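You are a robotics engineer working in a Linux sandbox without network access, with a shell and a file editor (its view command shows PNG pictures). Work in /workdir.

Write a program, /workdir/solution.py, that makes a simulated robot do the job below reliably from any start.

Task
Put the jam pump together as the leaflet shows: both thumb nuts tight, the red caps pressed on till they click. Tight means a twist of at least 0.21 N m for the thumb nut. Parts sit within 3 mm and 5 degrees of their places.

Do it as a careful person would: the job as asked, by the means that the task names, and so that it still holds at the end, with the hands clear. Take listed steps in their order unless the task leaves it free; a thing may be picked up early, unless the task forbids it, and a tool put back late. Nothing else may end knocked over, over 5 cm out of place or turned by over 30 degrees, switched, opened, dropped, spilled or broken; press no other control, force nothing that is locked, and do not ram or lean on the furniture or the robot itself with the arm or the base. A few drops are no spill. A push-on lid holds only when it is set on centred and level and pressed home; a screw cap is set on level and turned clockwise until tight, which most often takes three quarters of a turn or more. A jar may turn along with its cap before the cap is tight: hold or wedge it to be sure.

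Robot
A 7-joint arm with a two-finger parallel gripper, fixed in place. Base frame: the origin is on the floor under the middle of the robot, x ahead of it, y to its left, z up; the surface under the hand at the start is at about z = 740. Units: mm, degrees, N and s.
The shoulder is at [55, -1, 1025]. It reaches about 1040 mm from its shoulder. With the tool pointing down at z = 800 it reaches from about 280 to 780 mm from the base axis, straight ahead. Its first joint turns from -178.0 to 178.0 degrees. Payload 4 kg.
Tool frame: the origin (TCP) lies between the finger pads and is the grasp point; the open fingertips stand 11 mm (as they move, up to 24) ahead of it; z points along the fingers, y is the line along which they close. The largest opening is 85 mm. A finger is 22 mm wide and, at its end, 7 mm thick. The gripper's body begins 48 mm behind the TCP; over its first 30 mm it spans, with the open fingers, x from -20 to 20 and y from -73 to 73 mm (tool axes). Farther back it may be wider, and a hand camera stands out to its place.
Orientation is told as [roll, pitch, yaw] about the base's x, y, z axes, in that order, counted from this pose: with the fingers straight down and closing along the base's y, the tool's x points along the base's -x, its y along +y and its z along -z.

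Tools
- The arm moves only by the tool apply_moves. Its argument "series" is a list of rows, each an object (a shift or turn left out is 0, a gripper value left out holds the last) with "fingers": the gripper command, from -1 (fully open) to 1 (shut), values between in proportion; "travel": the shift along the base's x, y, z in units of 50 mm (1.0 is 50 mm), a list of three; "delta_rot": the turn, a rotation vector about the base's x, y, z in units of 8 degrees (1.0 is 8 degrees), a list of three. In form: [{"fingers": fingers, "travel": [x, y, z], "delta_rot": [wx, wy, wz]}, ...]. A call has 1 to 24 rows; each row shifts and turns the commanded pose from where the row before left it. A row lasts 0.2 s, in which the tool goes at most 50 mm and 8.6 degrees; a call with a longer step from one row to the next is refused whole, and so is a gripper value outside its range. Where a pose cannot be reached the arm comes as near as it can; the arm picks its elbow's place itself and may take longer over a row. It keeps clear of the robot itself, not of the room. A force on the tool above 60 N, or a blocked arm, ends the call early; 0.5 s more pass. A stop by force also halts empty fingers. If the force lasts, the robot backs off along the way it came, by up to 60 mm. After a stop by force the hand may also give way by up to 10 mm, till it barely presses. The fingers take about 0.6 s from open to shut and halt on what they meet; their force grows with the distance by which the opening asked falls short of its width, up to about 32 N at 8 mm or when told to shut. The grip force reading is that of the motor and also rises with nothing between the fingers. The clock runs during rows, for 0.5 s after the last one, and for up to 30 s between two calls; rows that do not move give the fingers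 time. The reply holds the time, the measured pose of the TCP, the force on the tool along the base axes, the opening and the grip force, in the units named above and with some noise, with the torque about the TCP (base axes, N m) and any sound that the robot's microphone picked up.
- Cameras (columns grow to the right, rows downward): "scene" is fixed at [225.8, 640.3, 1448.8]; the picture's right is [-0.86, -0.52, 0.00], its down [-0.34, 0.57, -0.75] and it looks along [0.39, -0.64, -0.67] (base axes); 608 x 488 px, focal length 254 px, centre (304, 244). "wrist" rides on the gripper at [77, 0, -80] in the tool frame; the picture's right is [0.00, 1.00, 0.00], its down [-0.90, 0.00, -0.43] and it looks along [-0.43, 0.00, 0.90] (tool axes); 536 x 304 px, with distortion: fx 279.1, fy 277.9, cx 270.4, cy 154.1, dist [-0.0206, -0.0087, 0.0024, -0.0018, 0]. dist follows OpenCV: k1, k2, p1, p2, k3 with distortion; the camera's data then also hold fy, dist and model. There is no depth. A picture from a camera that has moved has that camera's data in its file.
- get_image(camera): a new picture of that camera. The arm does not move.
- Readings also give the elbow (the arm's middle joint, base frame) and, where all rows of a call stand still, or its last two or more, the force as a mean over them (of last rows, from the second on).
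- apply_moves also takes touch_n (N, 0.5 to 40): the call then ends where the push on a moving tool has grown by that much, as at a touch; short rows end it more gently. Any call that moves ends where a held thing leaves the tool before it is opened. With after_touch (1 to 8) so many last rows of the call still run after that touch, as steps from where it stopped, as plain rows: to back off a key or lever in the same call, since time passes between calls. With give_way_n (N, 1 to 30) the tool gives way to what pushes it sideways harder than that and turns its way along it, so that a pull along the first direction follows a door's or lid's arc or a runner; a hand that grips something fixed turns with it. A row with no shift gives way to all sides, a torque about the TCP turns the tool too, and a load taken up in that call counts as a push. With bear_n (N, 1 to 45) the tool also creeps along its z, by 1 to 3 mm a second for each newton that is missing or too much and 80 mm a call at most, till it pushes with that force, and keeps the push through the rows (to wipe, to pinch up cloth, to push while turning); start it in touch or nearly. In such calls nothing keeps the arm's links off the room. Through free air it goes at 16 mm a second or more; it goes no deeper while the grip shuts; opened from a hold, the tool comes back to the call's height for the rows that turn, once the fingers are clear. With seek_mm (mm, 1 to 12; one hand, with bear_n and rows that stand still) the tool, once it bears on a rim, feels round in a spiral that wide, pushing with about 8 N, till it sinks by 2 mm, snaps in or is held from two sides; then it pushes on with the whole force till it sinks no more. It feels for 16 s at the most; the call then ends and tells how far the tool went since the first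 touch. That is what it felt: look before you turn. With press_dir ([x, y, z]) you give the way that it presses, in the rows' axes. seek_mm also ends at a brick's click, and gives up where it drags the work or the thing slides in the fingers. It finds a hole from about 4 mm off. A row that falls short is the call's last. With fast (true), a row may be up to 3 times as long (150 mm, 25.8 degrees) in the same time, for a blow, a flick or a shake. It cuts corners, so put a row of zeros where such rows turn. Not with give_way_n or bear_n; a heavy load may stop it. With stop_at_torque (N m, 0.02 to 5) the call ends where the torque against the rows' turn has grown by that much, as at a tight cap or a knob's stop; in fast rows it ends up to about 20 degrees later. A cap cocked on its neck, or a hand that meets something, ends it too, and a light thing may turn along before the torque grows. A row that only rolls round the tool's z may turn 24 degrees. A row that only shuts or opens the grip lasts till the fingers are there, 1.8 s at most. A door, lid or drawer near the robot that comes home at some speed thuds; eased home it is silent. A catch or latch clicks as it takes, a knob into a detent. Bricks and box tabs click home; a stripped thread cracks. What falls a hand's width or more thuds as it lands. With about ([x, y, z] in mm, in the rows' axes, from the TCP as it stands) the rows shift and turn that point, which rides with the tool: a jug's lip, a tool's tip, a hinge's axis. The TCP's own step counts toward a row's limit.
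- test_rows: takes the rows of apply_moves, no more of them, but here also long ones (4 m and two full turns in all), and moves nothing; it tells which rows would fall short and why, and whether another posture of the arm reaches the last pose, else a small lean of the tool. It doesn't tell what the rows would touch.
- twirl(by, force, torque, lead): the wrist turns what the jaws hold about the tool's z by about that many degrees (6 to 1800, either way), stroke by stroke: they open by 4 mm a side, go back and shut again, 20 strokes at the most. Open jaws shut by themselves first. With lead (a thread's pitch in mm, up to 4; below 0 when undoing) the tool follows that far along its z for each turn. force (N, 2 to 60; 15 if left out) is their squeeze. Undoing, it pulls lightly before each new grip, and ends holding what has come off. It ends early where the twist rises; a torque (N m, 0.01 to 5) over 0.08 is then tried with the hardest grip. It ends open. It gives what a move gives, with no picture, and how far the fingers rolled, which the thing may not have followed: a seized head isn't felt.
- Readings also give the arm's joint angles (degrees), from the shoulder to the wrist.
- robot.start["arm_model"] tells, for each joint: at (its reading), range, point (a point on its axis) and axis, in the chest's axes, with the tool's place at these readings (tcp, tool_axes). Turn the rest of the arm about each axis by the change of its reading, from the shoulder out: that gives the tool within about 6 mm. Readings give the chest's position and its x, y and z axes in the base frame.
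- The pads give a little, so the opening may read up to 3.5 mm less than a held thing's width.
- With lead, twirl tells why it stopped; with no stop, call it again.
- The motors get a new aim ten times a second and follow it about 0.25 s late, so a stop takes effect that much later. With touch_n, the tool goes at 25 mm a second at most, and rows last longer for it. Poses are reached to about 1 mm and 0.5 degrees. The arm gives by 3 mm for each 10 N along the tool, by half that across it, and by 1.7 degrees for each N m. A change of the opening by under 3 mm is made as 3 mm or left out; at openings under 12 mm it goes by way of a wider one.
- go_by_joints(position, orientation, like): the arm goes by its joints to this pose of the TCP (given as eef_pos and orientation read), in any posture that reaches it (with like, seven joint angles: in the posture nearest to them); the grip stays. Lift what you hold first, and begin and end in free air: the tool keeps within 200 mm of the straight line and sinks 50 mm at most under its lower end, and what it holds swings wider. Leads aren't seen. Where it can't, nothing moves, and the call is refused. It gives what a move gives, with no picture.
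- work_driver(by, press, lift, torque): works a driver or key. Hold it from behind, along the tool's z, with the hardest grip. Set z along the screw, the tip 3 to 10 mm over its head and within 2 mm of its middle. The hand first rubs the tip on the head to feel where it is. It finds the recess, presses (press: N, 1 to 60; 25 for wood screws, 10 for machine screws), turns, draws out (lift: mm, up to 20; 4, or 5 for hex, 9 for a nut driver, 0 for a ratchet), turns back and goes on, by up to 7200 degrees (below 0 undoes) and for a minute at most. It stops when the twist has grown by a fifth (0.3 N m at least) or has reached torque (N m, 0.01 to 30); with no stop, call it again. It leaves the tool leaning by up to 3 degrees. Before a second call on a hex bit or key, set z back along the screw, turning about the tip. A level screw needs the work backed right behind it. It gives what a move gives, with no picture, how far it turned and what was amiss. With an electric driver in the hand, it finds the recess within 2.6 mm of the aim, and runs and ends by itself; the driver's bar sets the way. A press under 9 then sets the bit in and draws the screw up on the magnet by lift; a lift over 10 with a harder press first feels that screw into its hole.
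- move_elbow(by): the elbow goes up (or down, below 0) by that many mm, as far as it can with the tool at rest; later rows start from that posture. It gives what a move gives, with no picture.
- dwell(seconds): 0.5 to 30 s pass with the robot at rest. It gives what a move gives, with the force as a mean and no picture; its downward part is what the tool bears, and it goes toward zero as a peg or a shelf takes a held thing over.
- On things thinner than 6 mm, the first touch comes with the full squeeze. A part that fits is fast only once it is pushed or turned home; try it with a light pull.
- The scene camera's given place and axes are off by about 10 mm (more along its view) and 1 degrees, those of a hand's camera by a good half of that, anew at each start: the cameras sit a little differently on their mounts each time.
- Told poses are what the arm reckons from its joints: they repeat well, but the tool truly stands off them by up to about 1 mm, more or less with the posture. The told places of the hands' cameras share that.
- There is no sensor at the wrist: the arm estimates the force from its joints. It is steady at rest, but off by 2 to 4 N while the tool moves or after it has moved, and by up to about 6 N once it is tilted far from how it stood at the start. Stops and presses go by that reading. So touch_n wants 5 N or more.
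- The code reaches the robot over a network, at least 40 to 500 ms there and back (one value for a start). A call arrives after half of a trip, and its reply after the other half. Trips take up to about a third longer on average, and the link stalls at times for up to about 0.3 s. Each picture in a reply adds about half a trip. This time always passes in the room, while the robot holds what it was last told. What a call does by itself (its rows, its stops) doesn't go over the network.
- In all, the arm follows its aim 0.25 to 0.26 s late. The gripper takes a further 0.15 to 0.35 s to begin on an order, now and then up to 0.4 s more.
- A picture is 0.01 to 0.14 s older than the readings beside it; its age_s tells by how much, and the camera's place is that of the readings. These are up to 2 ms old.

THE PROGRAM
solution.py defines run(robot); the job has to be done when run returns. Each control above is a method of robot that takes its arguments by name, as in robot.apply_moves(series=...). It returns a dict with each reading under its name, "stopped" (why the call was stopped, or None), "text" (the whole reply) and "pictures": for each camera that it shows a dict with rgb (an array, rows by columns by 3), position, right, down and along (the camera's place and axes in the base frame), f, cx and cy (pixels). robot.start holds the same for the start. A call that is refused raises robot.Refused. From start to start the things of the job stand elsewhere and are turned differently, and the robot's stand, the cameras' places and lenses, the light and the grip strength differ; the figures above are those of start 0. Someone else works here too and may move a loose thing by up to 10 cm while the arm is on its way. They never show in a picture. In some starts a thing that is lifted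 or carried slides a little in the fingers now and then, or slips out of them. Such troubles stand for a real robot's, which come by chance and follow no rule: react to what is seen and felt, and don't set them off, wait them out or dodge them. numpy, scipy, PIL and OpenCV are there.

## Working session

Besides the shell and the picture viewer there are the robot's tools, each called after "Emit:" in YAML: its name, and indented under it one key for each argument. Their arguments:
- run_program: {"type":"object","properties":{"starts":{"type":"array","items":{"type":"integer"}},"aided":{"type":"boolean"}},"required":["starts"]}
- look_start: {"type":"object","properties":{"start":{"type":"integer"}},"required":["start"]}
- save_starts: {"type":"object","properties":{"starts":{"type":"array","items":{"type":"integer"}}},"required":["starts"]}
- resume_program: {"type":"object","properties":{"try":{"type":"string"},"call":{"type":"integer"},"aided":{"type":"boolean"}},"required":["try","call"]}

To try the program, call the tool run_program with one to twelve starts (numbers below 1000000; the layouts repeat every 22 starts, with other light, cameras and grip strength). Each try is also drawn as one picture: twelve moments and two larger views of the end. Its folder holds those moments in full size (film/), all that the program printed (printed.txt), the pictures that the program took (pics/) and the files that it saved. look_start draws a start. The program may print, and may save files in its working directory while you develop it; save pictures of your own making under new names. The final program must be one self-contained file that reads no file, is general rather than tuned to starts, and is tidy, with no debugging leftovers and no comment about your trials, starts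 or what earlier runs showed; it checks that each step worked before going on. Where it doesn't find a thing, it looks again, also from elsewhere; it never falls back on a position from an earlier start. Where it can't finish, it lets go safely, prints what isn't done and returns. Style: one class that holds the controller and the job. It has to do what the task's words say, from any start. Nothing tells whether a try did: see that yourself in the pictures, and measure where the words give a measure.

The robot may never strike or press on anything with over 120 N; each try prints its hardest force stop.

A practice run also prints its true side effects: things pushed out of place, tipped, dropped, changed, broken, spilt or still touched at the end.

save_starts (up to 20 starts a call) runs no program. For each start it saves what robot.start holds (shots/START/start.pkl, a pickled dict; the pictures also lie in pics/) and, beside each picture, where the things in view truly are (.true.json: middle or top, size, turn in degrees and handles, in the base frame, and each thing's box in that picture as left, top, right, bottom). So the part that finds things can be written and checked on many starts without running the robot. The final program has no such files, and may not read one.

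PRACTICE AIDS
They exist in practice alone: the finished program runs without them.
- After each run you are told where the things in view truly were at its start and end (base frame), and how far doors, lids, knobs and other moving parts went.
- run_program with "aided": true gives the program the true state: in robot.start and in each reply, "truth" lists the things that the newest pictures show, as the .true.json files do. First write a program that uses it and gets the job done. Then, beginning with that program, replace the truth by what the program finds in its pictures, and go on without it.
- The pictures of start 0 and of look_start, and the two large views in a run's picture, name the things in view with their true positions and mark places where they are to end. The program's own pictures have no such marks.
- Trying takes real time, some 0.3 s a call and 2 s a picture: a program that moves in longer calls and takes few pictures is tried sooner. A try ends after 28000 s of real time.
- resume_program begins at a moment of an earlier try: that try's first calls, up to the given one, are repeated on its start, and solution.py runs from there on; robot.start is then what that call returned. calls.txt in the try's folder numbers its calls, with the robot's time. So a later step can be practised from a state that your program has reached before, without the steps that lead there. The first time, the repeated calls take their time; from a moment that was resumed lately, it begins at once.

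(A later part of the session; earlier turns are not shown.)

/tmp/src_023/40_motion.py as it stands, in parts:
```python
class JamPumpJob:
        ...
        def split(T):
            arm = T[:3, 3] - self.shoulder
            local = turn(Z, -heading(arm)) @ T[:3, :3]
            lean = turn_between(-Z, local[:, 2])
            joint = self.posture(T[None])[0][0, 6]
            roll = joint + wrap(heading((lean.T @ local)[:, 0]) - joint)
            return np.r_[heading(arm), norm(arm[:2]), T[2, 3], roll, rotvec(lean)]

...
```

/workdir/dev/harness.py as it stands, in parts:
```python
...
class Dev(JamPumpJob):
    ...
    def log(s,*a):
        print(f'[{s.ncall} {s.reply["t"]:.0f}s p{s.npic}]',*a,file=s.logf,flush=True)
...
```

View /tmp/a.png

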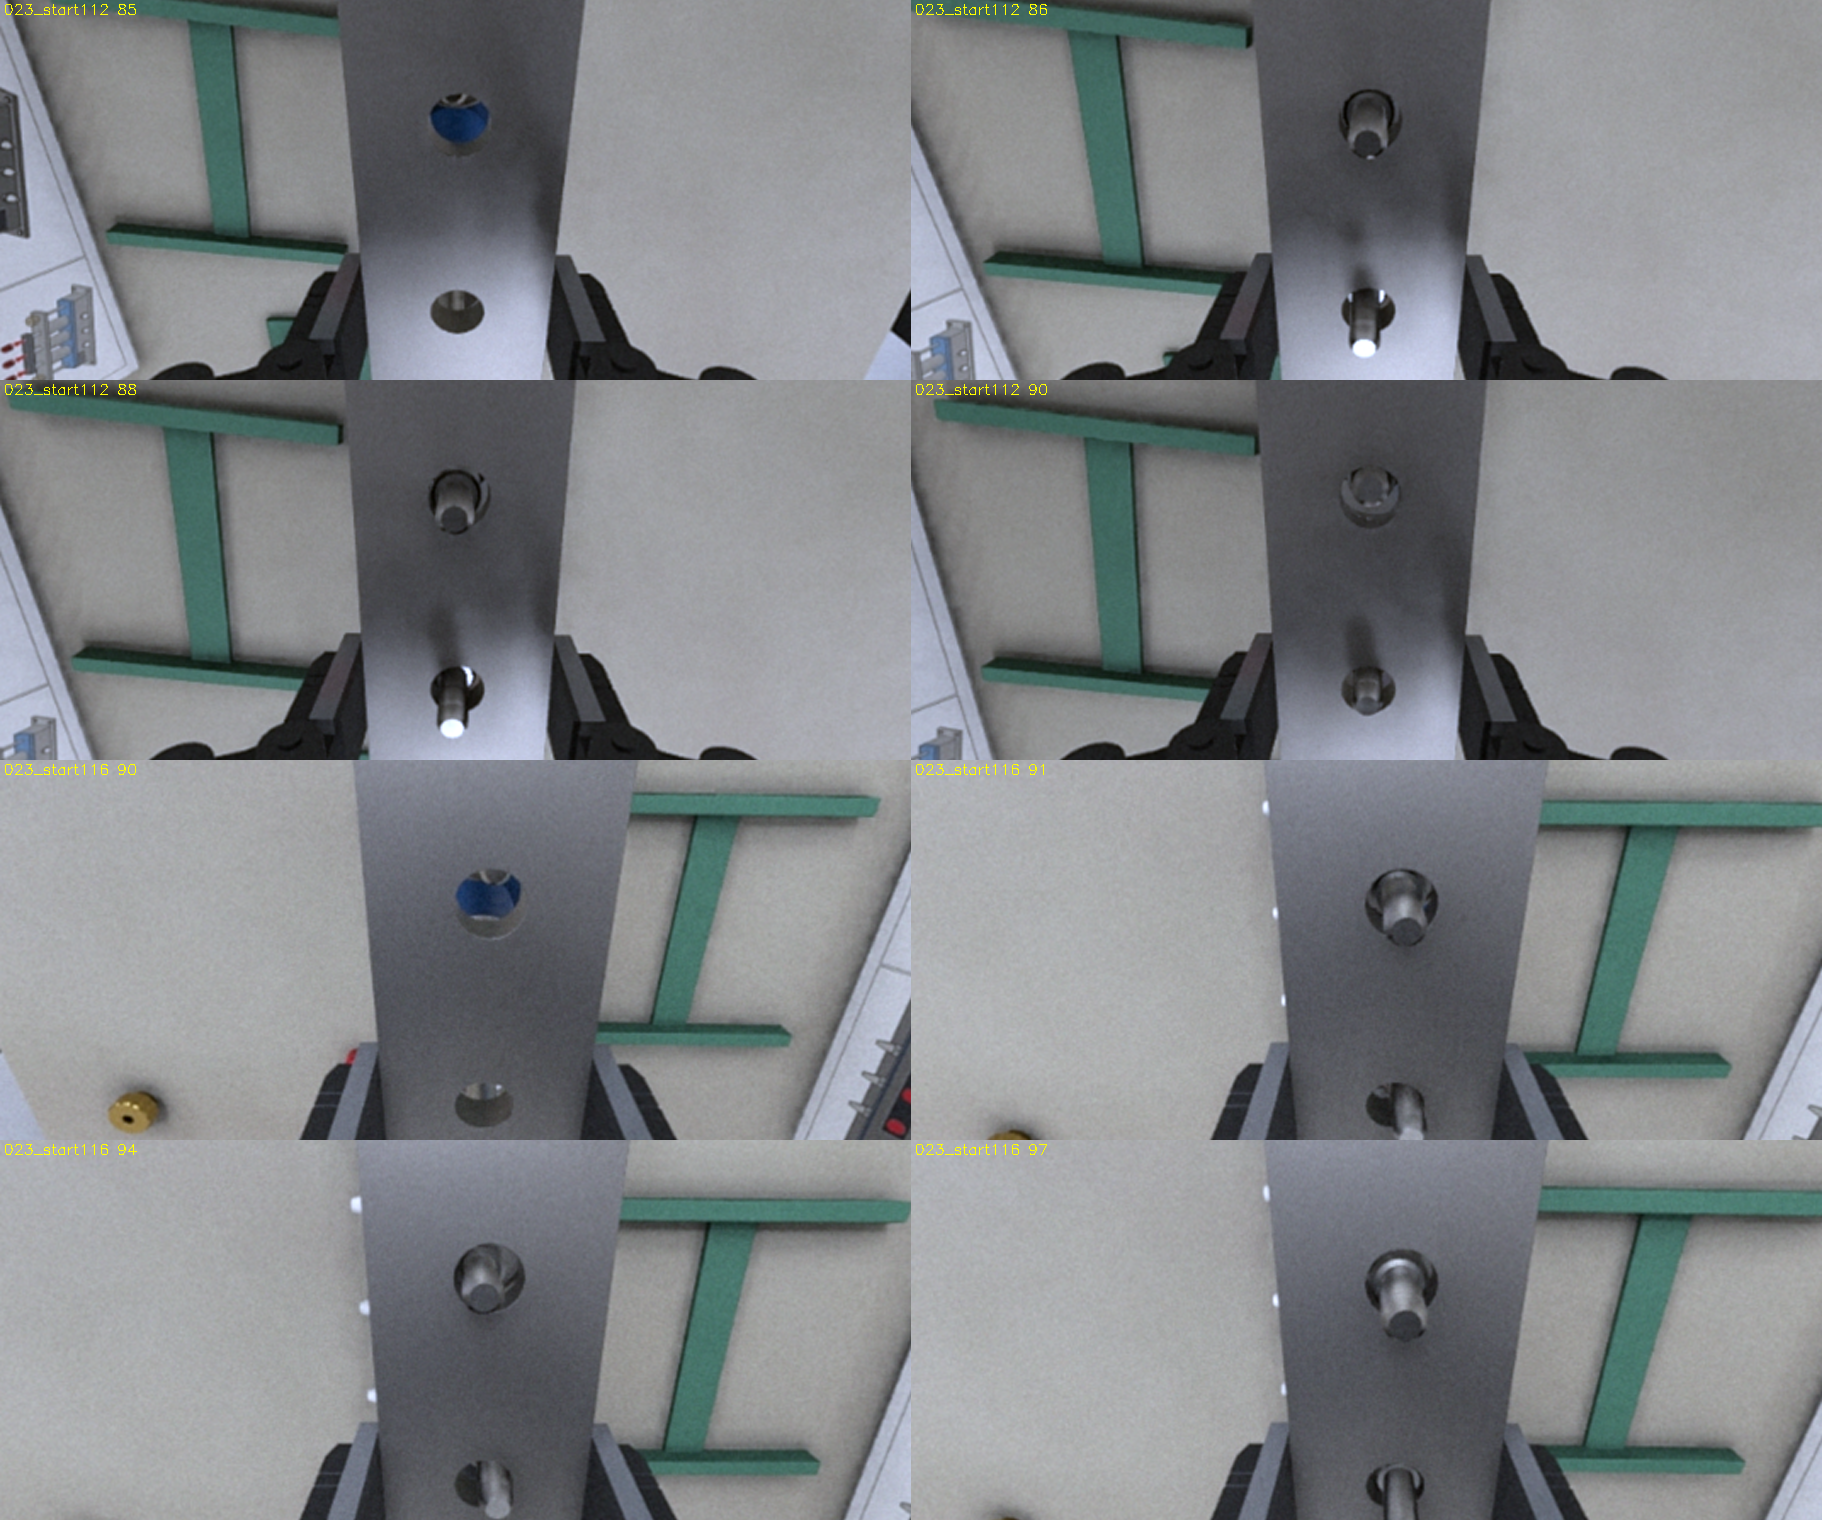

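```bash
cd /workdir; python3 - <<'E'
import re,glob,numpy as np
np.set_printoptions(suppress=True,precision=1,linewidth=200,sign=' ',floatmode='fixed')
for f in sorted(glob.glob('runs/02[23]_*/log.txt')):
    s=open(f).read()
    g=lambda k:np.array([m.split() for m in re.findall(r'CHECK %s.*q\S+ \[(.*?)\]'%k,s)],float).reshape(-1,3)[:,:2]
    if len(g('pis'))!=3: continue
    cl=s[s.index('ATTEMPT clamp'):s.index('ATTEMPT thumb')]
    print(f[14:17],'seat',g('seat')[0],'cyl',g('cyl').T.ravel(),'pis',g('pis').T.ravel(),'clamp',g('clamp')[-1],'CAUGHT'*('not lowered' in cl))
E
```

```text
100 seat [ 0.4  0.3] cyl [-0.3 -1.4  0.5  0.4  0.1  0.7] pis [ 0.3 -1.7  0.9  0.5  0.4  0.8] clamp [ 0.3  0.4] 
101 seat [ 0.1  0.4] cyl [ 0.4 -0.8 -0.4  0.5  0.8  0.9] pis [ 0.3 -1.1 -0.4  1.1  0.7  1.1] clamp [-0.3  0.4] 
102 seat [-0.6  0.2] cyl [-0.2  0.3 -0.2  1.3  0.3 -0.2] pis [-0.6  0.3 -0.2  1.7  1.1  0.0] clamp [ 0.1  0.8] 
103 seat [ 0.1  0.5] cyl [-0.0  0.1  1.3  1.2  1.1  0.7] pis [ 0.0  0.1  1.8  1.6  1.5  0.8] clamp [-0.3  0.4] 
104 seat [-0.1  0.1] cyl [-0.6 -0.1 -0.0 -0.1 -0.1  0.3] pis [-1.1 -0.2  0.0  0.1  0.6  0.7] clamp [ 0.8  0.4] 
105 seat [-0.0  0.1] cyl [-0.0 -1.3 -0.2  1.1 -0.6  0.1] pis [ 0.1 -0.8 -0.0  2.2 -0.0  0.7] clamp [ 0.5  0.4] CAUGHT
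106 seat [-0.7  0.0] cyl [-0.3 -0.3 -0.5  0.1 -0.6  0.8] pis [ 0.2 -0.1 -0.4  0.5 -0.7  0.5] clamp [ 0.1  1.0] 
107 seat [-0.4  0.6] cyl [-2.0 -1.1 -0.4  0.8  0.8  0.8] pis [-2.3 -1.1 -0.2  1.7  1.1  1.7] clamp [-1.0  1.2] CAUGHT
108 seat [-0.2  0.6] cyl [-0.3 -0.2  0.5  1.8  0.8  0.9] pis [ 0.1  0.5  1.0  1.9  0.8  0.4] clamp [ 0.0  0.7] 
109 seat [-0.3  0.3] cyl [-1.0 -0.1 -0.2  0.4  0.7  0.5] pis [-1.1  0.2  0.1  0.7  1.0  0.8] clamp [-0.2  0.6] 
110 seat [ 0.2 -0.4] cyl [ 0.6  0.7  0.0 -0.2  0.9 -0.3] pis [ 0.7  1.3 -0.1 -0.1  1.1  0.7] clamp [ 0.8  0.3] 
111 seat [-0.2  0.5] cyl [-0.4  0.8  0.2  0.2  0.1 -0.2] pis [-0.1  1.1  0.2  0.3  0.4  0.6] clamp [ 0.1  0.3] 
112 seat [ 0.6  0.5] cyl [ 0.9  0.7  1.2  1.4  1.4  1.2] pis [ 1.1  1.2  1.4  2.1  1.6  1.4] clamp [ 0.3 -0.3] CAUGHT
114 seat [-0.4  0.2] cyl [ 0.4 -0.5  0.6  0.4  1.4  0.7] pis [ 0.3 -0.3 -0.3 -0.4  1.4  1.5] clamp [ 0.5  0.8] 
115 seat [ 0.1  0.6] cyl [-1.2 -1.4 -0.0  0.1  0.5  1.2] pis [-1.1 -1.5  0.2 -0.1  0.5  1.1] clamp [ 0.1  0.3] 
116 seat [ 0.1 -0.3] cyl [ 0.2 -0.5  0.2  0.8  0.4  0.8] pis [ 0.1 -1.0  0.0  1.6  1.5  1.6] clamp [-0.8  1.0] CAUGHT
117 seat [ 0.1  0.5] cyl [-0.2 -1.1 -0.3  0.7  0.9  0.1] pis [-0.0 -1.5 -0.2  0.7  1.3  0.9] clamp [-0.1  0.0] 
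118 seat [-0.0  0.2] cyl [ 0.4  0.2  0.9  0.1  0.2  1.5] pis [ 1.1  0.7  2.1  0.7  0.6  2.1] clamp [ 0.2  0.7] 
119 seat [ 0.5  0.3] cyl [ 1.0  0.4  0.5  0.3  0.2 -0.0] pis [ 0.3 -0.3 -0.1  0.7  0.2  0.5] clamp [-0.5  0.7] 
121 seat [-0.9  0.1] cyl [-2.3 -0.3  0.3 -0.8  0.1  0.9] pis [-1.5 -1.1 -0.5 -0.3  0.0  0.7] clamp [-0.0  0.2] 
132 seat [ 0.2  0.6] cyl [ 0.6 -0.0 -0.1  0.4  0.7  0.5] pis [ 1.0  0.4 -0.1  0.7  0.6  1.0] clamp [-0.2  0.7] 
133 seat [ 0.5  0.2] cyl [-0.3 -0.0 -0.3  0.7  0.3  0.5] pis [-0.4 -0.2  0.1  0.9  0.2  0.8] clamp [ 0.6  1.1] 
```

```bash
cd /workdir && wc -l src/*.py && cat src/00_head.py src/10_geom.py
```

```text
   88 src/00_head.py
  183 src/10_geom.py
   98 src/20_hand.py
  380 src/30_image.py
  290 src/40_motion.py
  276 src/50_survey.py
  237 src/60_handle.py
  204 src/70_job.py
 1756 total
"""Puts the jam pump together in the order of its leaflet.

The hand camera is calibrated on the kit itself. Every thing is a small solid model whose edges are
fitted to the pictures; grasps and paths are planned against these models. Units: mm, degrees, N.
"""
from collections import namedtuple
from functools import cache
from itertools import product
from types import SimpleNamespace

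import cv2
import numpy as np
from numpy.linalg import inv, norm
from scipy.spatial import KDTree
from scipy.spatial.transform import Rotation

X, Y, Z = np.eye(3)
RING = np.array([(np.cos(a), np.sin(a), 0) for a in np.arange(12) * np.pi / 6])
FINGERS_DOWN = np.diag([-1.0, 1.0, -1.0])
WIDEST = 85.0
TIME_LIMIT = 6000

# A shape is a list of prisms along its z; hy is None for a round one; holes are (x, y, radius).
Prism = namedtuple("Prism", "x y z0 z1 hx hy holes")
RIM, FAR_RIM, MOUTH, FAR_MOUTH, FLANK = range(5)
EDGE_WEIGHTS = np.array([1.0, 0.7, 1.4, 0.3, 0.7])


def box(length, width, z0, z1, x=0.0, y=0.0, holes=()):
    return Prism(x, y, z0, z1, length / 2, width / 2, tuple((at, 0.0, d / 2) for at, d in holes))


def rod(diameter, z0, z1, x=0.0, y=0.0, bore=0.0):
    return Prism(x, y, z0, z1, diameter / 2, None, ((x, y, bore / 2),) if bore else ())


PORTS, STUDS, CUPS = (-50, 0, 50), (-98, 98), (-60, 0, 60)
CUP_ROW, BOARD = 66, 6
THREAD, PITCH, TIGHT = 7.5, 1.25, 0.21
SHAPES = {
    "body": [box(268, 80, 0, BOARD), box(228, 56, BOARD, 46, holes=[(x, 12.5) for x in PORTS])]
            + [rod(7.8, 46, 140, x) for x in STUDS] + [rod(11, BOARD, 9, x, y) for x in (-124, 124) for y in (-31, 31)]
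            + [box(d, 12, 24 - d / 2, 24 + d / 2, x, y) for x in PORTS for d, y in ((14, -34), (9.5, -45))],
    "rack": [box(176, 200, 0, BOARD)] + [rod(38, BOARD, 21.5, x, CUP_ROW, 29.8) for x in CUPS]
            + [rod(21, BOARD, 24, x, -68, 12.2) for x in CUPS] + [rod(25, BOARD, 23, x, -2) for x in CUPS],
    "mat": [box(150, 200, 0, BOARD)],
    "rest": [box(10, 160, 0, 14, x) for x in (-75, 75)] + [box(140, 24, 0, 4)],
    "shut pads": [box(22, 11.4, -13.2, 20.8)],
    "leaflet": [box(421, 298, -2, 0, y=149)],
    "leaflet stand": [box(423, 298, -140, 0, y=149)],
    "next station": [box(400, 300, 0, 300, -680, 270), box(400, 90, 0, 55, -650, 95), box(400, 380, 0, 1, -640, -50)],
    "wall": [box(100, 1100, 0, 900, 585, -50)],
    "seat plate": [box(227.7, 51.7, 0, 10, holes=[(x, 37.5) for x in PORTS] + [(x, 9.5) for x in STUDS])],
    "clamp plate": [box(228, 48, 0, 10, holes=[(x, 13.5) for x in PORTS] + [(x, 9.4) for x in STUDS])],
    "yoke bar": [box(128, 24, 0, 12, holes=[(x, 9.4) for x in PORTS])],
    "check valve": [rod(10.4, 0, 15.8), rod(22.4, 15.8, 27.7)],
    "cylinder": [rod(35.5, 0, 69, bore=27.8)],
    "piston": [rod(26.2, 0, 17.6), rod(11.3, 19, 91), rod(7.3, 91, 111.8), rod(5.2, 111.8, 112.5), rod(26.2, 18, 19),
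               rod(26.3, 7, 8.4), rod(26.3, 14.3, 15.7)],
    "thumb nut": [rod(17, 0, 7, bore=8.3), rod(29.4, 7, 20, bore=8.3)],
    "rod cap": [rod(17.9, 0.3, 16.1), rod(8.2, 0, 1), rod(17.9, 8.6, 9.2)],
}
# Bores that show dark: their radius and the heights at which they are open.
BORES = {"cylinder": (14, (0, 69)), "rod cap": (4.1, (0,))}
OFF_LIMITS = ("leaflet stand", "next station", "wall")
COLOURS = {"seat plate": "blue", "check valve": "orange", "thumb nut": "brass", "yoke bar": "black",
           "rod cap": "red", "rack": "green", "mat": "green", "rest": "green"}
# How well the pictures bear out the edges of a part that is seen clearly.
CLEARLY = {"seat plate": 0.2, "check valve": 0.16, "cylinder": 0.13, "piston": 0.08, "clamp plate": 0.18,
           "thumb nut": 0.16, "yoke bar": 0.2, "rod cap": 0.16}
HUES = {"red": (-13, 17), "orange": (28, 24), "brass": (83, 27), "green": (168, 23), "blue": (220, 20)}

# One step of the leaflet: where along the body the parts go and how high they end, how far they slide in,
# how far above their places they may be let go, from how much higher still they sink home by themselves,
# the thing that shows where those places are, and how far above them the studs and rods get thicker.
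Step = namedtuple("Step", "kind places z entry drops sinks guide ledges", defaults=[()])
STEPS = (Step("seat plate", (0,), 46, 94, (1, 3), 14, "body", (94, 80)),
         Step("check valve", PORTS, 30, 16, (7, 9, 10.5), 4, "body"),
         Step("cylinder", PORTS, 46, 12, (1,), 4.7, "seat plate"),
         Step("piston", PORTS, 58, 58, (1, 8), 20, "cylinder"),
         Step("clamp plate", (0,), 116, 55, (1,), 6.5, "body", (33, 24, 10)),
         Step("thumb nut", STUDS, 126, 14, (8,), 4, "body"),
         Step("yoke bar", (0,), 150, 21, (1,), 6, "clamp plate"),
         Step("rod cap", PORTS, 162, 9, (2,), 4, "yoke bar"))
# Where the camera stands over the station (across, away) and how far the hand tilts to see all of it.
OVERVIEWS = ((280, 0, 27), (260, -210, 17), (0, -230, 15), (-260, -210, 17), (-280, 20, 27))
# Corners (across, away) of where the kit is laid out, and of the table over which a part can roll from there.
KIT_AREA, TABLE_AREA = ((-470, -425), (470, 250)), ((-600, -425), (545, 250))


# ---------------------------------------------------------------- geometry

def unit(v):
    v = np.asarray(v, float)
    return v / np.maximum(np.linalg.norm(v, axis=-1, keepdims=True), 1e-12)


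def turn(axis, degrees):
    """Rotation matrix about an axis."""
    return Rotation.from_rotvec(unit(axis) * np.radians(degrees)).as_matrix()


def turn_between(a, b):
    """The smallest rotation that takes direction a to direction b."""
    axis = np.cross(a, b)
    if np.linalg.norm(axis) < 1e-9:
        axis = np.cross(a, X if abs(a[0]) < 0.9 else Y)
    return turn(axis, angle(a, b))


def rotvec(R):
    return Rotation.from_matrix(R).as_rotvec(degrees=True)


def angle(a, b):
    return np.degrees(np.arccos(np.clip((unit(a) * unit(b)).sum(-1), -1, 1)))


def wrap(degrees):
    return (degrees + 180) % 360 - 180


def heading(v):
    return np.degrees(np.arctan2(v[..., 1], v[..., 0]))


def pose(p=(0, 0, 0), R=None):
    T = np.eye(4)
    T[:3, 3] = p
    if R is not None:
        T[:3, :3] = R
    return T


def shifted(T, by):
    return pose(T[:3, 3] + by, T[:3, :3])


def to_world(T, points):
    return np.asarray(points, float) @ T[:3, :3].T + T[:3, 3]


def to_local(T, points):
    return (np.asarray(points, float) - T[:3, 3]) @ T[:3, :3]


def nudged(T, twist):
    """T shifted by twist[:3] and turned about its own origin by twist[3:] (radians)."""
    return pose(T[:3, 3] + twist[:3], Rotation.from_rotvec(twist[3:]).as_matrix() @ T[:3, :3])


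def twist_between(A, B):
    return np.r_[B[:3, 3] - A[:3, 3], np.radians(rotvec(B[:3, :3] @ A[:3, :3].T))]


def between(A, B, mm, degrees):
    """Poses on the straight way from A to B (B included) in steps of at most mm and degrees."""
    twist = twist_between(A, B)
    n = int(np.ceil(max(norm(twist[:3]) / mm, np.degrees(norm(twist[3:])) / degrees, 1e-6)))
    return [nudged(A, twist * (i + 1) / n) for i in range(n)]


def grid(radius, step):
    """Level shifts that fill a circle."""
    ticks = np.arange(-int(radius / step), int(radius / step) + 1) * step
    return np.array([(x, y, 0.0) for x, y in product(ticks, ticks) if np.hypot(x, y) <= radius])


def bounding_radius(shape):
    return max(np.hypot(np.hypot(abs(p.x) + p.hx, abs(p.y) + (p.hy or 0)), max(-p.z0, p.z1)) for p in shape)


def distance_to(shape, q):
    """Signed distance from points q, given in the shape's frame, to the shape with its holes filled."""
    best = np.full(q.shape[:-1], np.inf)
    for p in shape:
        x, y = np.abs(q[..., 0] - p.x), np.abs(q[..., 1] - p.y)
        if p.hy is None:
            side = np.hypot(x, y) - p.hx
        else:
            x, y = x - p.hx, y - p.hy
            side = np.hypot(np.maximum(x, 0), np.maximum(y, 0)) + np.minimum(np.maximum(x, y), 0)
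        end = np.maximum(p.z0 - q[..., 2], q[..., 2] - p.z1)
        outside = np.hypot(np.maximum(side, 0), np.maximum(end, 0))
        best = np.minimum(best, outside + np.minimum(np.maximum(side, end), 0))
    return best


def cast(shape, eye, rays):
    """Distance along unit rays from eye to the shape, all in the shape's frame; inf where they miss."""
    rays = np.where(np.abs(rays) < 1e-9, 1e-9, rays)
    flat = rays[:, 0] ** 2 + rays[:, 1] ** 2

    def slab(axis, low, high):
        a, b = (low - eye[axis]) / rays[:, axis], (high - eye[axis]) / rays[:, axis]
        return np.minimum(a, b), np.maximum(a, b)

    def disc(x, y, r):
        dx, dy = eye[0] - x, eye[1] - y
        middle = -(dx * rays[:, 0] + dy * rays[:, 1]) / flat
        square = middle ** 2 - (dx * dx + dy * dy - r * r) / flat
        half = np.where(square > 0, np.sqrt(np.abs(square)), -1.0)
        return middle - half, middle + half

    best = np.full(len(rays), np.inf)
    for p in shape:
        spans = [slab(2, p.z0, p.z1)]
        if p.hy is None:
            spans.append(disc(p.x, p.y, p.hx))
        else:
            spans += [slab(0, p.x - p.hx, p.x + p.hx), slab(1, p.y - p.hy, p.y + p.hy)]
        enter, leave = np.max([s[0] for s in spans], 0), np.min([s[1] for s in spans], 0)
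        for hole in p.holes:
            a, b = disc(*hole)
            enter = np.where((a < enter) & (enter < b), b, enter)
        best = np.where((enter < leave) & (enter > 0), np.minimum(best, enter), best)
    return best


def outline(shape, eye, step):
    """Points on the edges of a shape that face the eye, about step mm apart.

    Columns: point (0:3), tangent (3:6), way out of the material (6:9), kind of edge (9), prism (10).
    """
    rows = []

    def add(points, tangents, outward, kind, index):
        block = np.empty((len(points), 11))
        block[:, 0:3], block[:, 3:6], block[:, 6:9], block[:, 9:] = points, tangents, outward, (kind, index)
        rows.append(block)

    def spread(half):
        n = max(2, int(2 * half / step))
        return ((np.arange(n) + 0.5) / n * 2 - 1) * half

    def circle(x, y, r):
        a = np.linspace(0, 2 * np.pi, max(12, int(2 * np.pi * r / step)), endpoint=False)
        out = np.c_[np.cos(a), np.sin(a), 0 * a]
        return out * r + (x, y, 0), out

    for index, p in enumerate(shape):
        centre = np.array([p.x, p.y, 0.0])
        if p.hy is None:
            contours = [(*circle(p.x, p.y, p.hx), RIM)]
            toward = (eye - centre) * (1, 1, 0)
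            graze = np.degrees(np.arccos(min(1.0, p.hx / max(norm(toward), 1e-6))))
            grazing = [turn(Z, s * graze) @ unit(toward) for s in (1, -1)] if graze > 10 else []
            uprights = [(centre + out * p.hx, out) for out in grazing]
        else:
            contours = []
            for out, half, along in ((X, p.hx, p.hy), (-X, p.hx, p.hy), (Y, p.hy, p.hx), (-Y, p.hy, p.hx)):
                points = centre + out * half + spread(along)[:, None] * np.array([-out[1], out[0], 0])
                contours.append((points, np.tile(out, (len(points), 1)), RIM))
            corners = [(centre + (sx * p.hx, sy * p.hy, 0), np.array([sx, sy, 0.0]))
                       for sx in (1, -1) for sy in (1, -1)]
            uprights = [(c, out) for c, out in corners if ((eye - c) * out).max() > 0]
        for hole in p.holes:
            points, out = circle(*hole)
            contours.append((points, -out, MOUTH))
        for points, out, kind in contours:
            tangents = np.c_[-out[:, 1], out[:, 0], out[:, 2]]
            wall_seen = ((eye - points) * out).sum(1) > 0
            for z, sign in ((p.z1, 1), (p.z0, -1)):
                if (eye[2] - z) * sign > 0:
                    add(points + z * Z, tangents, out, kind, index)
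                else:
                    add(points[wall_seen] + z * Z, tangents[wall_seen], sign * Z, kind + 1, index)
        heights = ((p.z0 + p.z1) / 2 + spread((p.z1 - p.z0) / 2))[:, None] * Z
        for foot, out in uprights:
            add(foot + heights, Z, out, FLANK, index)
    return np.vstack(rows)
```

```bash
cd /workdir && cat src/70_job.py
```

```text
    # ------------------------------------------------------------ the job

    def lower(self, part, step, drop):
        """Slides the held part down from 4 mm over its entry. Tells whether it got deep enough to be let go.
        A plate with one end on a ledge tips in the fingers unfelt, so it is wiggled past each and looked at.
        """
        home = shifted(self.aim, -Z * (step.entry + 4))
        for ledge in step.ledges:
            self.ease(shifted(home, Z * (ledge - 1.5)))
            self.wiggle(-Z, 2.2)
            left = self.ease(shifted(home, Z * (ledge - 6.5)))
            self.look_at_grip(part)
            if left > 4 or abs(angle(part.T[:3, 0], Z) - 90) > 2:
                return False
        return self.ease(shifted(home, Z * drop)) < step.sinks

    def insert(self, part, step, slot, plan):
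        """Lines the held part up over its place and slides it in, trying a little to each side if it catches."""
        guide = min((thing for thing in self.of_kind(step.guide) if thing.fitted or thing is self.body),
                    key=lambda thing: norm(thing.T[:2, 3] - slot[:2, 3]))
        along = 0 if is_round(guide) else to_local(self.body.T, slot[:3, 3])[0]
        goal = plan.goal
        for offset in [0 * X] + [turn(Z, 130 * i) @ slot[:3, 0] * (1.2 + 0.3 * i) for i in range(3)]:
            view = self.carry(part, shifted(goal, Z * (step.entry + 14)))
            seen = new_thing(guide.kind, guide.T)
            fit(seen, [view], self.all_but(guide), freedom((0.3 * X, 0.3 * Y), (0.05 * Z,)), (2.5, 1.5, 1.5))
            goal = pose(np.r_[to_world(seen.T, X * along)[:2], goal[2, 3]], goal[:3, :3])
            above = shifted(goal, offset + Z * (step.entry + 4)) @ inv(part.grip)
            lowest = shifted(above, Z * (plan.drop - step.entry - 4))
            if not self.reachable([above])[0] or self.hand_room([lowest], self.gap)[0] < -2.5:
                raise RuntimeError("the part has shifted too far in the fingers")
            self.settle(above, part.grip[:3, 3], degrees=2 if is_round(part) else 0.25)
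            if self.lower(part, step, plan.drop):
                self.let_go()
                expect_at(part, pose(np.r_[goal[:2, 3], slot[2, 3]], slot[:3, :3]))
                return
            self.lift(part)
        raise RuntimeError("the part does not go in")

    def screw(self, nut, degrees):
        """Turns a nut down its stud by so many degrees. Tells whether it got tight before that, which
        three strokes in a row have to show, since the arm's estimate of the twist is rough.
        """
        width, stroke = width_of(nut.kind), degrees / np.ceil(degrees / 280)
        grasp = pose(nut.T[:3, 3] + Z * (8 + fingertip(width)), FINGERS_DOWN)
        grasp = grasp @ pose(R=turn(Z, self.posture(grasp[None])[0][0, 6] - stroke / 2))
        self.opening = width + 11
        self.travel(shifted(grasp, Z * 30))
        self.settle(shifted(grasp, Z * 16))
        if self.advance(-Z * 16) > 2.5:
            self.back_off()
            raise RuntimeError("the fingers do not get round the nut")
        refusals = 0
        for _ in range(24):
            self.set_opening(0)
            twist = float(np.clip(0.012 * self.reply["gripper_force"], TIGHT + 0.05, 2 * TIGHT))
            by, pace = (60, 8) if refusals else (min(stroke, degrees), 20)
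            rolled = self.roll(by, PITCH, pace, stop_at_torque=twist)
            refusals = refusals + 1 if self.reply["stopped"] else 0
            degrees -= rolled
            nut.T = shifted(nut.T, -Z * rolled * PITCH / 360)
            self.set_opening(width + 11)
            if refusals == 3 or degrees < 5 and not refusals:
                break
            self.roll(-rolled)
        self.back_off()
        return refusals == 3

    def run_down(self, nut, slot):
        """Turns a nut until it is felt to stand just over the clamp plate."""
        for _ in range(4):
            height = self.feel(to_world(slot, Z * nut.height), THREAD + 4)
            nut.T[2, 3] = slot[2, 3] + height
            if -3 < height < 1.4:
                return
            if height > 0:
                self.screw(nut, (min(height, THREAD) - 0.8) / PITCH * 360)
        raise RuntimeError("the nut does not run down its stud")

    def tighten_nuts(self):
        """Tightens the nuts in turn, since one alone would lever the clamp plate up. Tells whether both are tight."""
        nuts = sorted(self.of_kind("thumb nut"), key=lambda nut: norm(nut.T[:3, 3] - self.tool[:3, 3]))
        tight = []
        while len(tight) < 8 and tight[-3:] != [True] * 3:
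            nut = nuts[len(tight) % 2]
            nut.T[2, 3] = top_of(self.of_kind("clamp plate")[0]) + 0.5
            tight.append(self.screw(nut, 270 if tight else 150))
        return all(tight[-3:])

    def press(self, cap):
        """Presses on a cap with the shut fingers until it has clicked and is firmly home."""
        self.opening = 0
        above = self.pointing_down_at(to_world(cap.T, Z * (cap.height + 7)), 0)
        self.travel(shifted(above, Z * 15))
        self.settle(above, mm=1)
        self.advance(-Z * 12, push=6, mm=1.5)
        for _ in range(10):
            self.move(shifted(self.aim, -Z * 2.5), mm=1.3, rest=2)
            if self.force[2] > (24 if self.clicked else 38):
                break
        self.back_off(50)
        if not self.clicked:
            raise RuntimeError("the cap did not click")

    def sits_at(self, part, slot):
        """Whether a part, as last seen, is in its place; nuts and caps may still have some way down to go."""
        tilt = angle(part.T[:3, 2], Z)
        tilt = min(tilt, 180 - tilt) if len(part.shape) == 1 else tilt
        miss = middle_of(part) - to_world(slot, Z * part.height / 2)
        miss[2] -= np.clip(miss[2], 0, {"thumb nut": THREAD, "rod cap": 2.5}.get(part.kind, 0))
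        return norm(miss) < 3 and tilt < 1.5 + 220 / part.span

    def check(self, part, slot):
        """Looks whether a part that was just fitted is in its place. A piston hardly shows there, but can be felt."""
        best = max(self.refits(part, [self.look(), *self.look_closely(part, 1)]), key=lambda seen: seen.quality)
        part.quality = best.quality
        if best.quality > 0.5 * CLEARLY[part.kind] and self.sits_at(best, slot):
            part.T = best.T
        elif part.kind != "piston" or abs(self.feel(to_world(slot, Z * part.height))) > 2.5:
            raise RuntimeError("the part is not seen in its place")

    def too_near(self, part):
        """Whether a loose part is in the way of the growing pump, or would be shut in by it."""
        pump = new_thing("pump", self.body.T, [box(230, 56, 44, 150), box(130, 28, 44, 180)])
        room = distance_to(pump.shape, to_local(pump.T, to_world(part.T, hull_of(part.kind)))).min()
        self.things.append(pump)
        shut_in = room < 70 and part.kind in ("thumb nut", "yoke bar", "rod cap") and not self.plan_detour(part)
        self.things.pop()
        return room < 2 or shut_in

    def clear_round_pump(self):
        """Moves one part that is too near the body to a free spot. Tells whether there was none."""
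        for part in list(self.things):
            if is_loose(part) and part.tries < 2 and self.too_near(part):
                part.lost = not self.inspect(part)
                if not part.lost:
                    self.move_aside(part)
                return False
        return True

    def attempt(self, step, slot):
        """Takes a part one move nearer to its place. Tells whether it is there now."""
        fallen = [part for part in self.of_kind(step.kind) if part.lost and norm(part.T[:2, 3] - slot[:2, 3]) < 8]
        part = expect_at(fallen[0], slot) if fallen else self.locate(step.kind)
        if not self.sits_at(part, slot):
            plan = self.plan(part, slot @ spins_of(step.kind), step.drops, step.entry)
            if not plan:
                self.move_aside(part)
                return False
            self.pick(part, plan)
            self.insert(part, step, slot, plan)
        self.check(part, slot)
        if step.kind == "thumb nut":
            self.run_down(part, slot)
        if step.kind == "rod cap":
            self.press(part)
        part.fitted = True
        return True

    def persist(self, kind, action):
        """Repeats an action until it tells that it is done."""
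        for _ in range(12):
            if self.reply["t"] > TIME_LIMIT:
                break
            try:
                if self.held:
                    self.put_away()
                self.straighten_arm()
                if action():
                    return
            except RuntimeError as trouble:
                print(f"{kind}: {trouble}")
        raise RuntimeError(f"a {kind} could not be fitted")

    def withdraw(self):
        """Lets go of anything that is held and takes the hand well away from the pump."""
        try:
            if self.held:
                self.put_away()
            self.travel(self.raised(self.aim, self.table + 330))
        except RuntimeError as trouble:
            print(f"The hand could not withdraw: {trouble}")

    def run(self):
        undone = [(step, x) for step in STEPS for x in step.places]
        try:
            self.survey()
            self.persist("loose part", self.clear_round_pump)
            while undone:
                (step, x), self.clicked = undone[0], False
                self.persist(step.kind, lambda: self.attempt(step, self.body.T @ pose((x, 0, step.z))))
                if step.kind == "thumb nut" and x == step.places[-1]:
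                    self.persist(step.kind, self.tighten_nuts)
                undone.pop(0)
        except (RuntimeError, LookupError) as trouble:
            print(f"Stopped: {trouble}. Not done: {', '.join(step.kind for step, _ in undone)}.")
        else:
            print("The jam pump is together, the nuts are tight and the caps have clicked.")
        self.withdraw()


def run(robot):
    JamPumpJob(robot).run()
```

```bash
cd /workdir && cat src/60_handle.py
```

```text
    # ------------------------------------------------------------ planning a grasp

    def strain(self, poses, gap):
        """How awkward each tool pose is for the arm: infinite where it is out of reach or in the table."""
        flat, spheres = poses.reshape(-1, 4, 4), hand_spheres(gap)
        costs = np.full(len(flat), np.inf)
        usable = flat[:, 2, 2] < 0.1
        lowest = (flat[usable, 2, :3] @ spheres[:, :3].T - spheres[:, 3]).min(1) + flat[usable, 2, 3]
        usable[usable] = lowest > self.table + 1.2
        for shift in (np.eye(4), pose(-Z * 40)):
            if usable.any():
                usable[usable] = self.reachable(flat[usable] @ shift)
        if usable.any():
            q = np.abs(self.posture(flat[usable])[0])
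            limits = np.maximum([35 - q[:, 3], q[:, 4] - 80, q[:, 5] - 105, 25 - q[:, 5], q[:, 6] - 135], 0).sum(0)
            camera_low = np.maximum(-flat[usable, 2, 0] - 0.4, 0)
            costs[usable] = 0.04 * angle(flat[usable, :3, 2], -Z) + 0.08 * limits + 3 * camera_low
        return costs.reshape(poses.shape[:-2])

    def crowding(self, poses, costs, part, opening, rise):
        """The costs of tool poses, raised by how near the hand gets to things as it comes, grips and rises."""
        width, room = width_of(part.kind), np.where(np.isfinite(costs), 60.0, 0.0)
        for gap, back, up in ((width, 0, 0), (opening, 0, 0), (opening, 18, 0), (opening, 40, 0),
                              (width, 0, rise / 2), (width, 0, rise)):
            free = room > 0.7
            if free.any():
                moved = pose(Z * up) @ poses[free] @ pose(-Z * back)
                room[free] = np.minimum(room[free], self.hand_room(moved, gap, (part,))) * self.reachable(moved)
        return np.where(room > 0.7, costs + 0.6 * np.maximum(4.5 - room, 0) ** 2, np.inf)

    def plan(self, part, goals, drops, entry):
        """The best grasp that takes a part to one of the goals, or to one of the drops above it; None if none does."""
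        (grips, taken, spans, costs), width = grips_of(part.kind), width_of(part.kind)
        costs = costs + np.random.default_rng(part.tries).random(len(costs)) * min(2 * part.tries, 6)
        ends, drops = np.vstack([pose(Z * drop) @ goals for drop in drops]), np.repeat(drops, len(goals))
        takes, leaves = part.T @ symmetries_of(part.kind) @ taken[:, None], ends @ grips[:, None]
        take_costs, leave_costs = self.strain(takes, width), self.strain(leaves, width) + 0.5 * (drops - drops.min())
        bounds = costs + take_costs.min(1) + leave_costs.min(1)
        best, least = None, np.inf
        for i in np.argsort(bounds)[:600]:
            if bounds[i] >= least - 1:
                break
            leaving = self.crowding(leaves[i], leave_costs[i], part, width + 9, entry + 14)
            if costs[i] + take_costs[i].min() + leaving.min() >= least - 1:
                continue
            taking = self.crowding(takes[i], take_costs[i], part, spans[i] + 9, 25) + 0.2 * self.effort(takes[i])
            if spans[i] > width + 3:
                taking[self.part_room(part, pose(Z * 5) @ takes[i] @ inv(grips[i])) < 0] = np.inf
            a = taking.argmin()
            roll = self.posture(leaves[i])[0][:, 6] - self.posture(takes[i])[0][a, 6]
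            b = (leaving + np.abs(roll) / 200).argmin()
            if costs[i] + taking[a] + leaving[b] < least:
                least = costs[i] + taking[a] + leaving[b]
                best = SimpleNamespace(grasp=takes[i, a], span=spans[i], grip=inv(grips[i]), drop=drops[b],
                                       goal=shifted(ends[b], -Z * drops[b]), cost=least)
        return best

    def free_spots(self, part):
        """Two places on the table, well within reach, that have room for a part and the hand."""
        spots = to_world(self.station, list(product(range(-330, 391, 20), range(-310, -29, 20), [0])))
        room = self.clearance(spots + Z * 3, part.span / 2 + 25, (part,), table=False)
        costs = (0.03 * norm(spots - middle_of(part), axis=1) - room
                 + 0.2 * np.abs(norm((spots - self.shoulder)[:, :2], axis=1) - 480))
        first = spots[costs.argmin()]
        return first, spots[np.argmin(costs + 100 * (norm(spots - first, axis=1) < 120))]

    def spare_poses(self, part, tilt):
        """Poses in which a part, tilted by so many degrees, rests on free spots of the table."""
        ways, poses = (90, -90) if tilt % 180 else (0,) if is_round(part) else (90, 45, 135), []
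        for spot, way in product(self.free_spots(part), ways):
            there = new_thing(part.kind, pose(R=turn(Z, heading(spot - self.shoulder) + way) @ turn(Y, tilt)))
            there.T[:3, 3] = spot - np.r_[middle_of(there)[:2], bottom_of(there)]
            poses += list(there.T @ spins_of(part.kind)[::12 if tilt % 180 else 1])
        return np.array(poses)

    def plan_detour(self, part):
        """A grasp that sets a part on a free spot of the table, as nearly upright as one grasp allows."""
        for tilt in (0, 90, 180) if is_round(part) else (0,):
            plan = self.plan(part, self.spare_poses(part, tilt), (0,), 0)
            if plan:
                return plan
        return None

    # ------------------------------------------------------------ handling

    def sighted(self, part):
        """Looks whether a part is still under the hand. Gives the small shift with which it shows from here."""
        shifts = grid(4, 0.5)
        quality = support(part, [evidence(self.look(), part.kind, self.all_but(part), self.table)], shifts)
        quality -= 0.03 * norm(shifts, axis=1)
        if quality.max() < 0.02 - 0.07 * part.tries:
            raise RuntimeError("the part is no longer where it was")
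        return shifts[quality.argmax()]

    def pick(self, part, plan):
        width = width_of(part.kind)
        way_in = [plan.grasp @ pose(-Z * back) for back in (40, 18, 0)]
        self.opening = opening = max((min(plan.span + extra, WIDEST) for extra in (20, 14, 9)),
                                     key=lambda gap: min(self.hand_room(way_in, gap, (part,)).min(), 3))
        part.tries += 1
        self.travel(way_in[0])
        shift = self.sighted(part)
        if norm(shift) > 0.8:
            plan.grasp = shifted(plan.grasp, shift)
            self.move(shifted(self.aim, shift))
        if self.advance(plan.grasp[:3, 2] * 40) > 2.5:
            self.back_off()
            raise RuntimeError("the fingers met something on their way in")
        self.settle(plan.grasp, Z * fingertip(width), mm=0.8)
        self.set_opening(0)
        if not width - 4 < self.gap < width + 2.5:
            self.set_opening(opening)
            self.back_off()
            raise RuntimeError("the fingers did not close on the part")
        pivot, closing = self.pad_point(), self.tool[:3, 1]
        part.T = pose(pivot, turn_between(plan.grasp[:3, 1], closing)) @ pose(-pivot) @ plan.grasp @ plan.grip
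        part.grip = inv(self.tool) @ shifted(part.T, closing * (closing @ (pivot - part.T[:3, 3])))
        self.measure_grip(part, self.look(), along=2, down=0, swing=2 * (part.span > 100 and not part.level))
        self.held = part
        self.lift(part)

    def lift(self, part):
        """Raises the held part a little; one that is on the pump is levelled and drawn up until it is clear."""
        part.T = self.tool @ part.grip
        goal, pivot = shifted(self.aim, Z * 25), pose(self.pad_point())
        if self.on_pump(part):
            goal = pose(Z * 25) @ pivot @ pose(R=turn_between(part.T[:3, 2] * part.T[2, 2], Z)) @ inv(pivot) @ self.aim
            higher = np.array([shifted(goal, Z * up) for up in range(0, 101, 10)])
            goals = goal, higher[(self.part_room(part, higher @ part.grip) > 3).argmax()]
        else:
            goals = goal,
        for goal in goals:
            if self.ease(goal, push=18) > 12:
                self.let_go()
                raise RuntimeError("the part is stuck")

    def pad_point(self):
        """About where the pads hold a part."""
        return to_world(self.tool, Z * (fingertip(self.gap) - 6))

    def measure_grip(self, part, view, along, down, swing):
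        """Finds how a part sits between the pads, given about how far it may have slid and swung there."""
        closing, pivot, before = self.tool[:3, 1], self.pad_point(), self.tool @ part.grip
        level = unit(np.cross(closing, Z))
        seen = evidence(view, part.kind, [], self.table)
        seen.doubt -= seen.doubt.min()
        slides = np.array(list(product(np.arange(-4 * along, 4 * along + 0.1, 0.5), np.arange(0, 3 * down + 0.1, 0.5))))
        shifts, doubts = slides @ (level, -Z), np.abs(slides) @ (0.02 / np.maximum((along, down), 0.1))
        found = []
        for degrees in np.arange(-4 * swing, 4 * swing + 0.1, 2):
            part.T = pose(pivot, turn(closing, degrees)) @ pose(-pivot) @ before
            quality = support(part, [seen], shifts, sharp=False) - doubts - 0.01 * abs(degrees)
            found.append((quality.max(), shifted(part.T, shifts[quality.argmax()])))
        part.T = max(found, key=lambda pair: pair[0])[1]
        ways = freedom((level * along / 4, closing * 0.3, Z * down / 6), (closing * swing * part.span / 500,))
        fit(part, [view], [], ways, (4, 3, 3, 2, 1.5), pivot)
        part.grip = inv(self.tool) @ part.T

    def look_at_grip(self, part):
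        """Takes a picture and finds from it how the part is held by now."""
        view = self.look()
        self.measure_grip(part, view, along=0.5, down=max(part.height / 14, 2.5), swing=5 * (part.span > 100))
        return view

    def carry(self, part, goal):
        """Takes the held part to a pose in free air and looks at how it is held there."""
        self.travel(goal @ inv(part.grip))
        return self.look_at_grip(part)

    def let_go(self):
        part, self.held = self.held, None
        part.T = self.tool @ part.grip
        self.set_opening(self.gap + 9)
        self.back_off()

    def set_down(self, part, goal):
        self.carry(part, shifted(goal, Z * 25))
        self.move(shifted(goal, Z * 20) @ inv(part.grip))
        self.advance(-Z * 21, push=5, mm=3)
        self.let_go()
        part.level = False

    def drag_out(self, part):
        """Sets the shut fingertips on a part that cannot be gripped and draws it to where there is more room."""
        part.tries += 1
        top = np.r_[middle_of(part)[:2], to_world(part.T, hull_of(part.kind))[:, 2].max()]
        room = np.array([self.part_room(part, [shifted(part.T, way * mm + Z) for way in RING], table=False)
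                         for mm in (5, 15, 25, 35)])
        merit = np.minimum(room, 15).sum(0) + 20 * np.minimum(room.min(0), 0) + 12 * RING @ unit(self.shoulder - top)
        way = RING[merit.argmax()]
        poses = np.array([pose(top, turn(np.cross(Z, side), lean) @ turn(Z, spin) @ FINGERS_DOWN)
                          for side in RING for lean in range(0, 51, 10) for spin in range(0, 360, 15)])
        poses = poses @ pose(-Z * fingertip(0))
        room = np.min([self.hand_room(pose(shift) @ poses, 0, (part,)) for shift in (Z * 2, Z * 15, way * 35)], 0)
        costs = np.where(room < 0, np.inf, self.strain(poses, 0) + 8 * np.abs(poses[:, 2, 0]) - 2 * np.minimum(room, 4))
        if costs.min() == np.inf:
            raise RuntimeError("the part cannot be reached where it is")
        self.opening = 0
        above = shifted(poses[costs.argmin()], Z * 15)
        self.travel(above @ pose(-Z * 40))
        self.advance(above[:3, 2] * 40)
        self.advance(-Z * 17, push=5, mm=2)
        self.move(shifted(self.aim, -Z * 1.5))
        self.move(shifted(self.aim, way * 35), mm=4, touch_n=15)
        self.back_off()
        part.T, part.level = shifted(part.T, way * 20), False

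    def move_aside(self, part):
        """Takes a part to a free spot. Where a loose neighbour leaves no room for the fingers, that goes first."""
        plan = self.plan_detour(part)
        hull = to_world(part.T, hull_of(part.kind))
        for other in self.all_but(part):
            if not plan and is_loose(other) and distance_to(other.shape, to_local(other.T, hull)).min() < 35:
                other.lost = not self.inspect(other)
                plan = self.plan_detour(part)
                if not plan and not other.lost:
                    plan = self.plan_detour(other)
                    part = other if plan else part
        if plan:
            self.pick(part, plan)
            self.set_down(part, plan.goal)
            part.tries -= 1
        else:
            self.drag_out(part)

    def put_away(self):
        """Sets whatever the hand holds down on a free spot, as nearly upright as the way it is held allows."""
        part = self.held
        part.T = self.tool @ part.grip
        for tilt in (0, 90, 180, 20, 45, 135) if is_round(part) else (0, 10, -10, 25, -25):
            goals = self.spare_poses(part, tilt)
            poses = goals @ inv(part.grip)
            costs = self.crowding(poses, self.strain(poses, self.gap), part, self.gap + 9, 25)
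            if costs.min() < np.inf:
                return self.set_down(part, goals[np.argmin(costs + 0.2 * self.effort(poses))])
        raise RuntimeError("the part cannot be set down")
```

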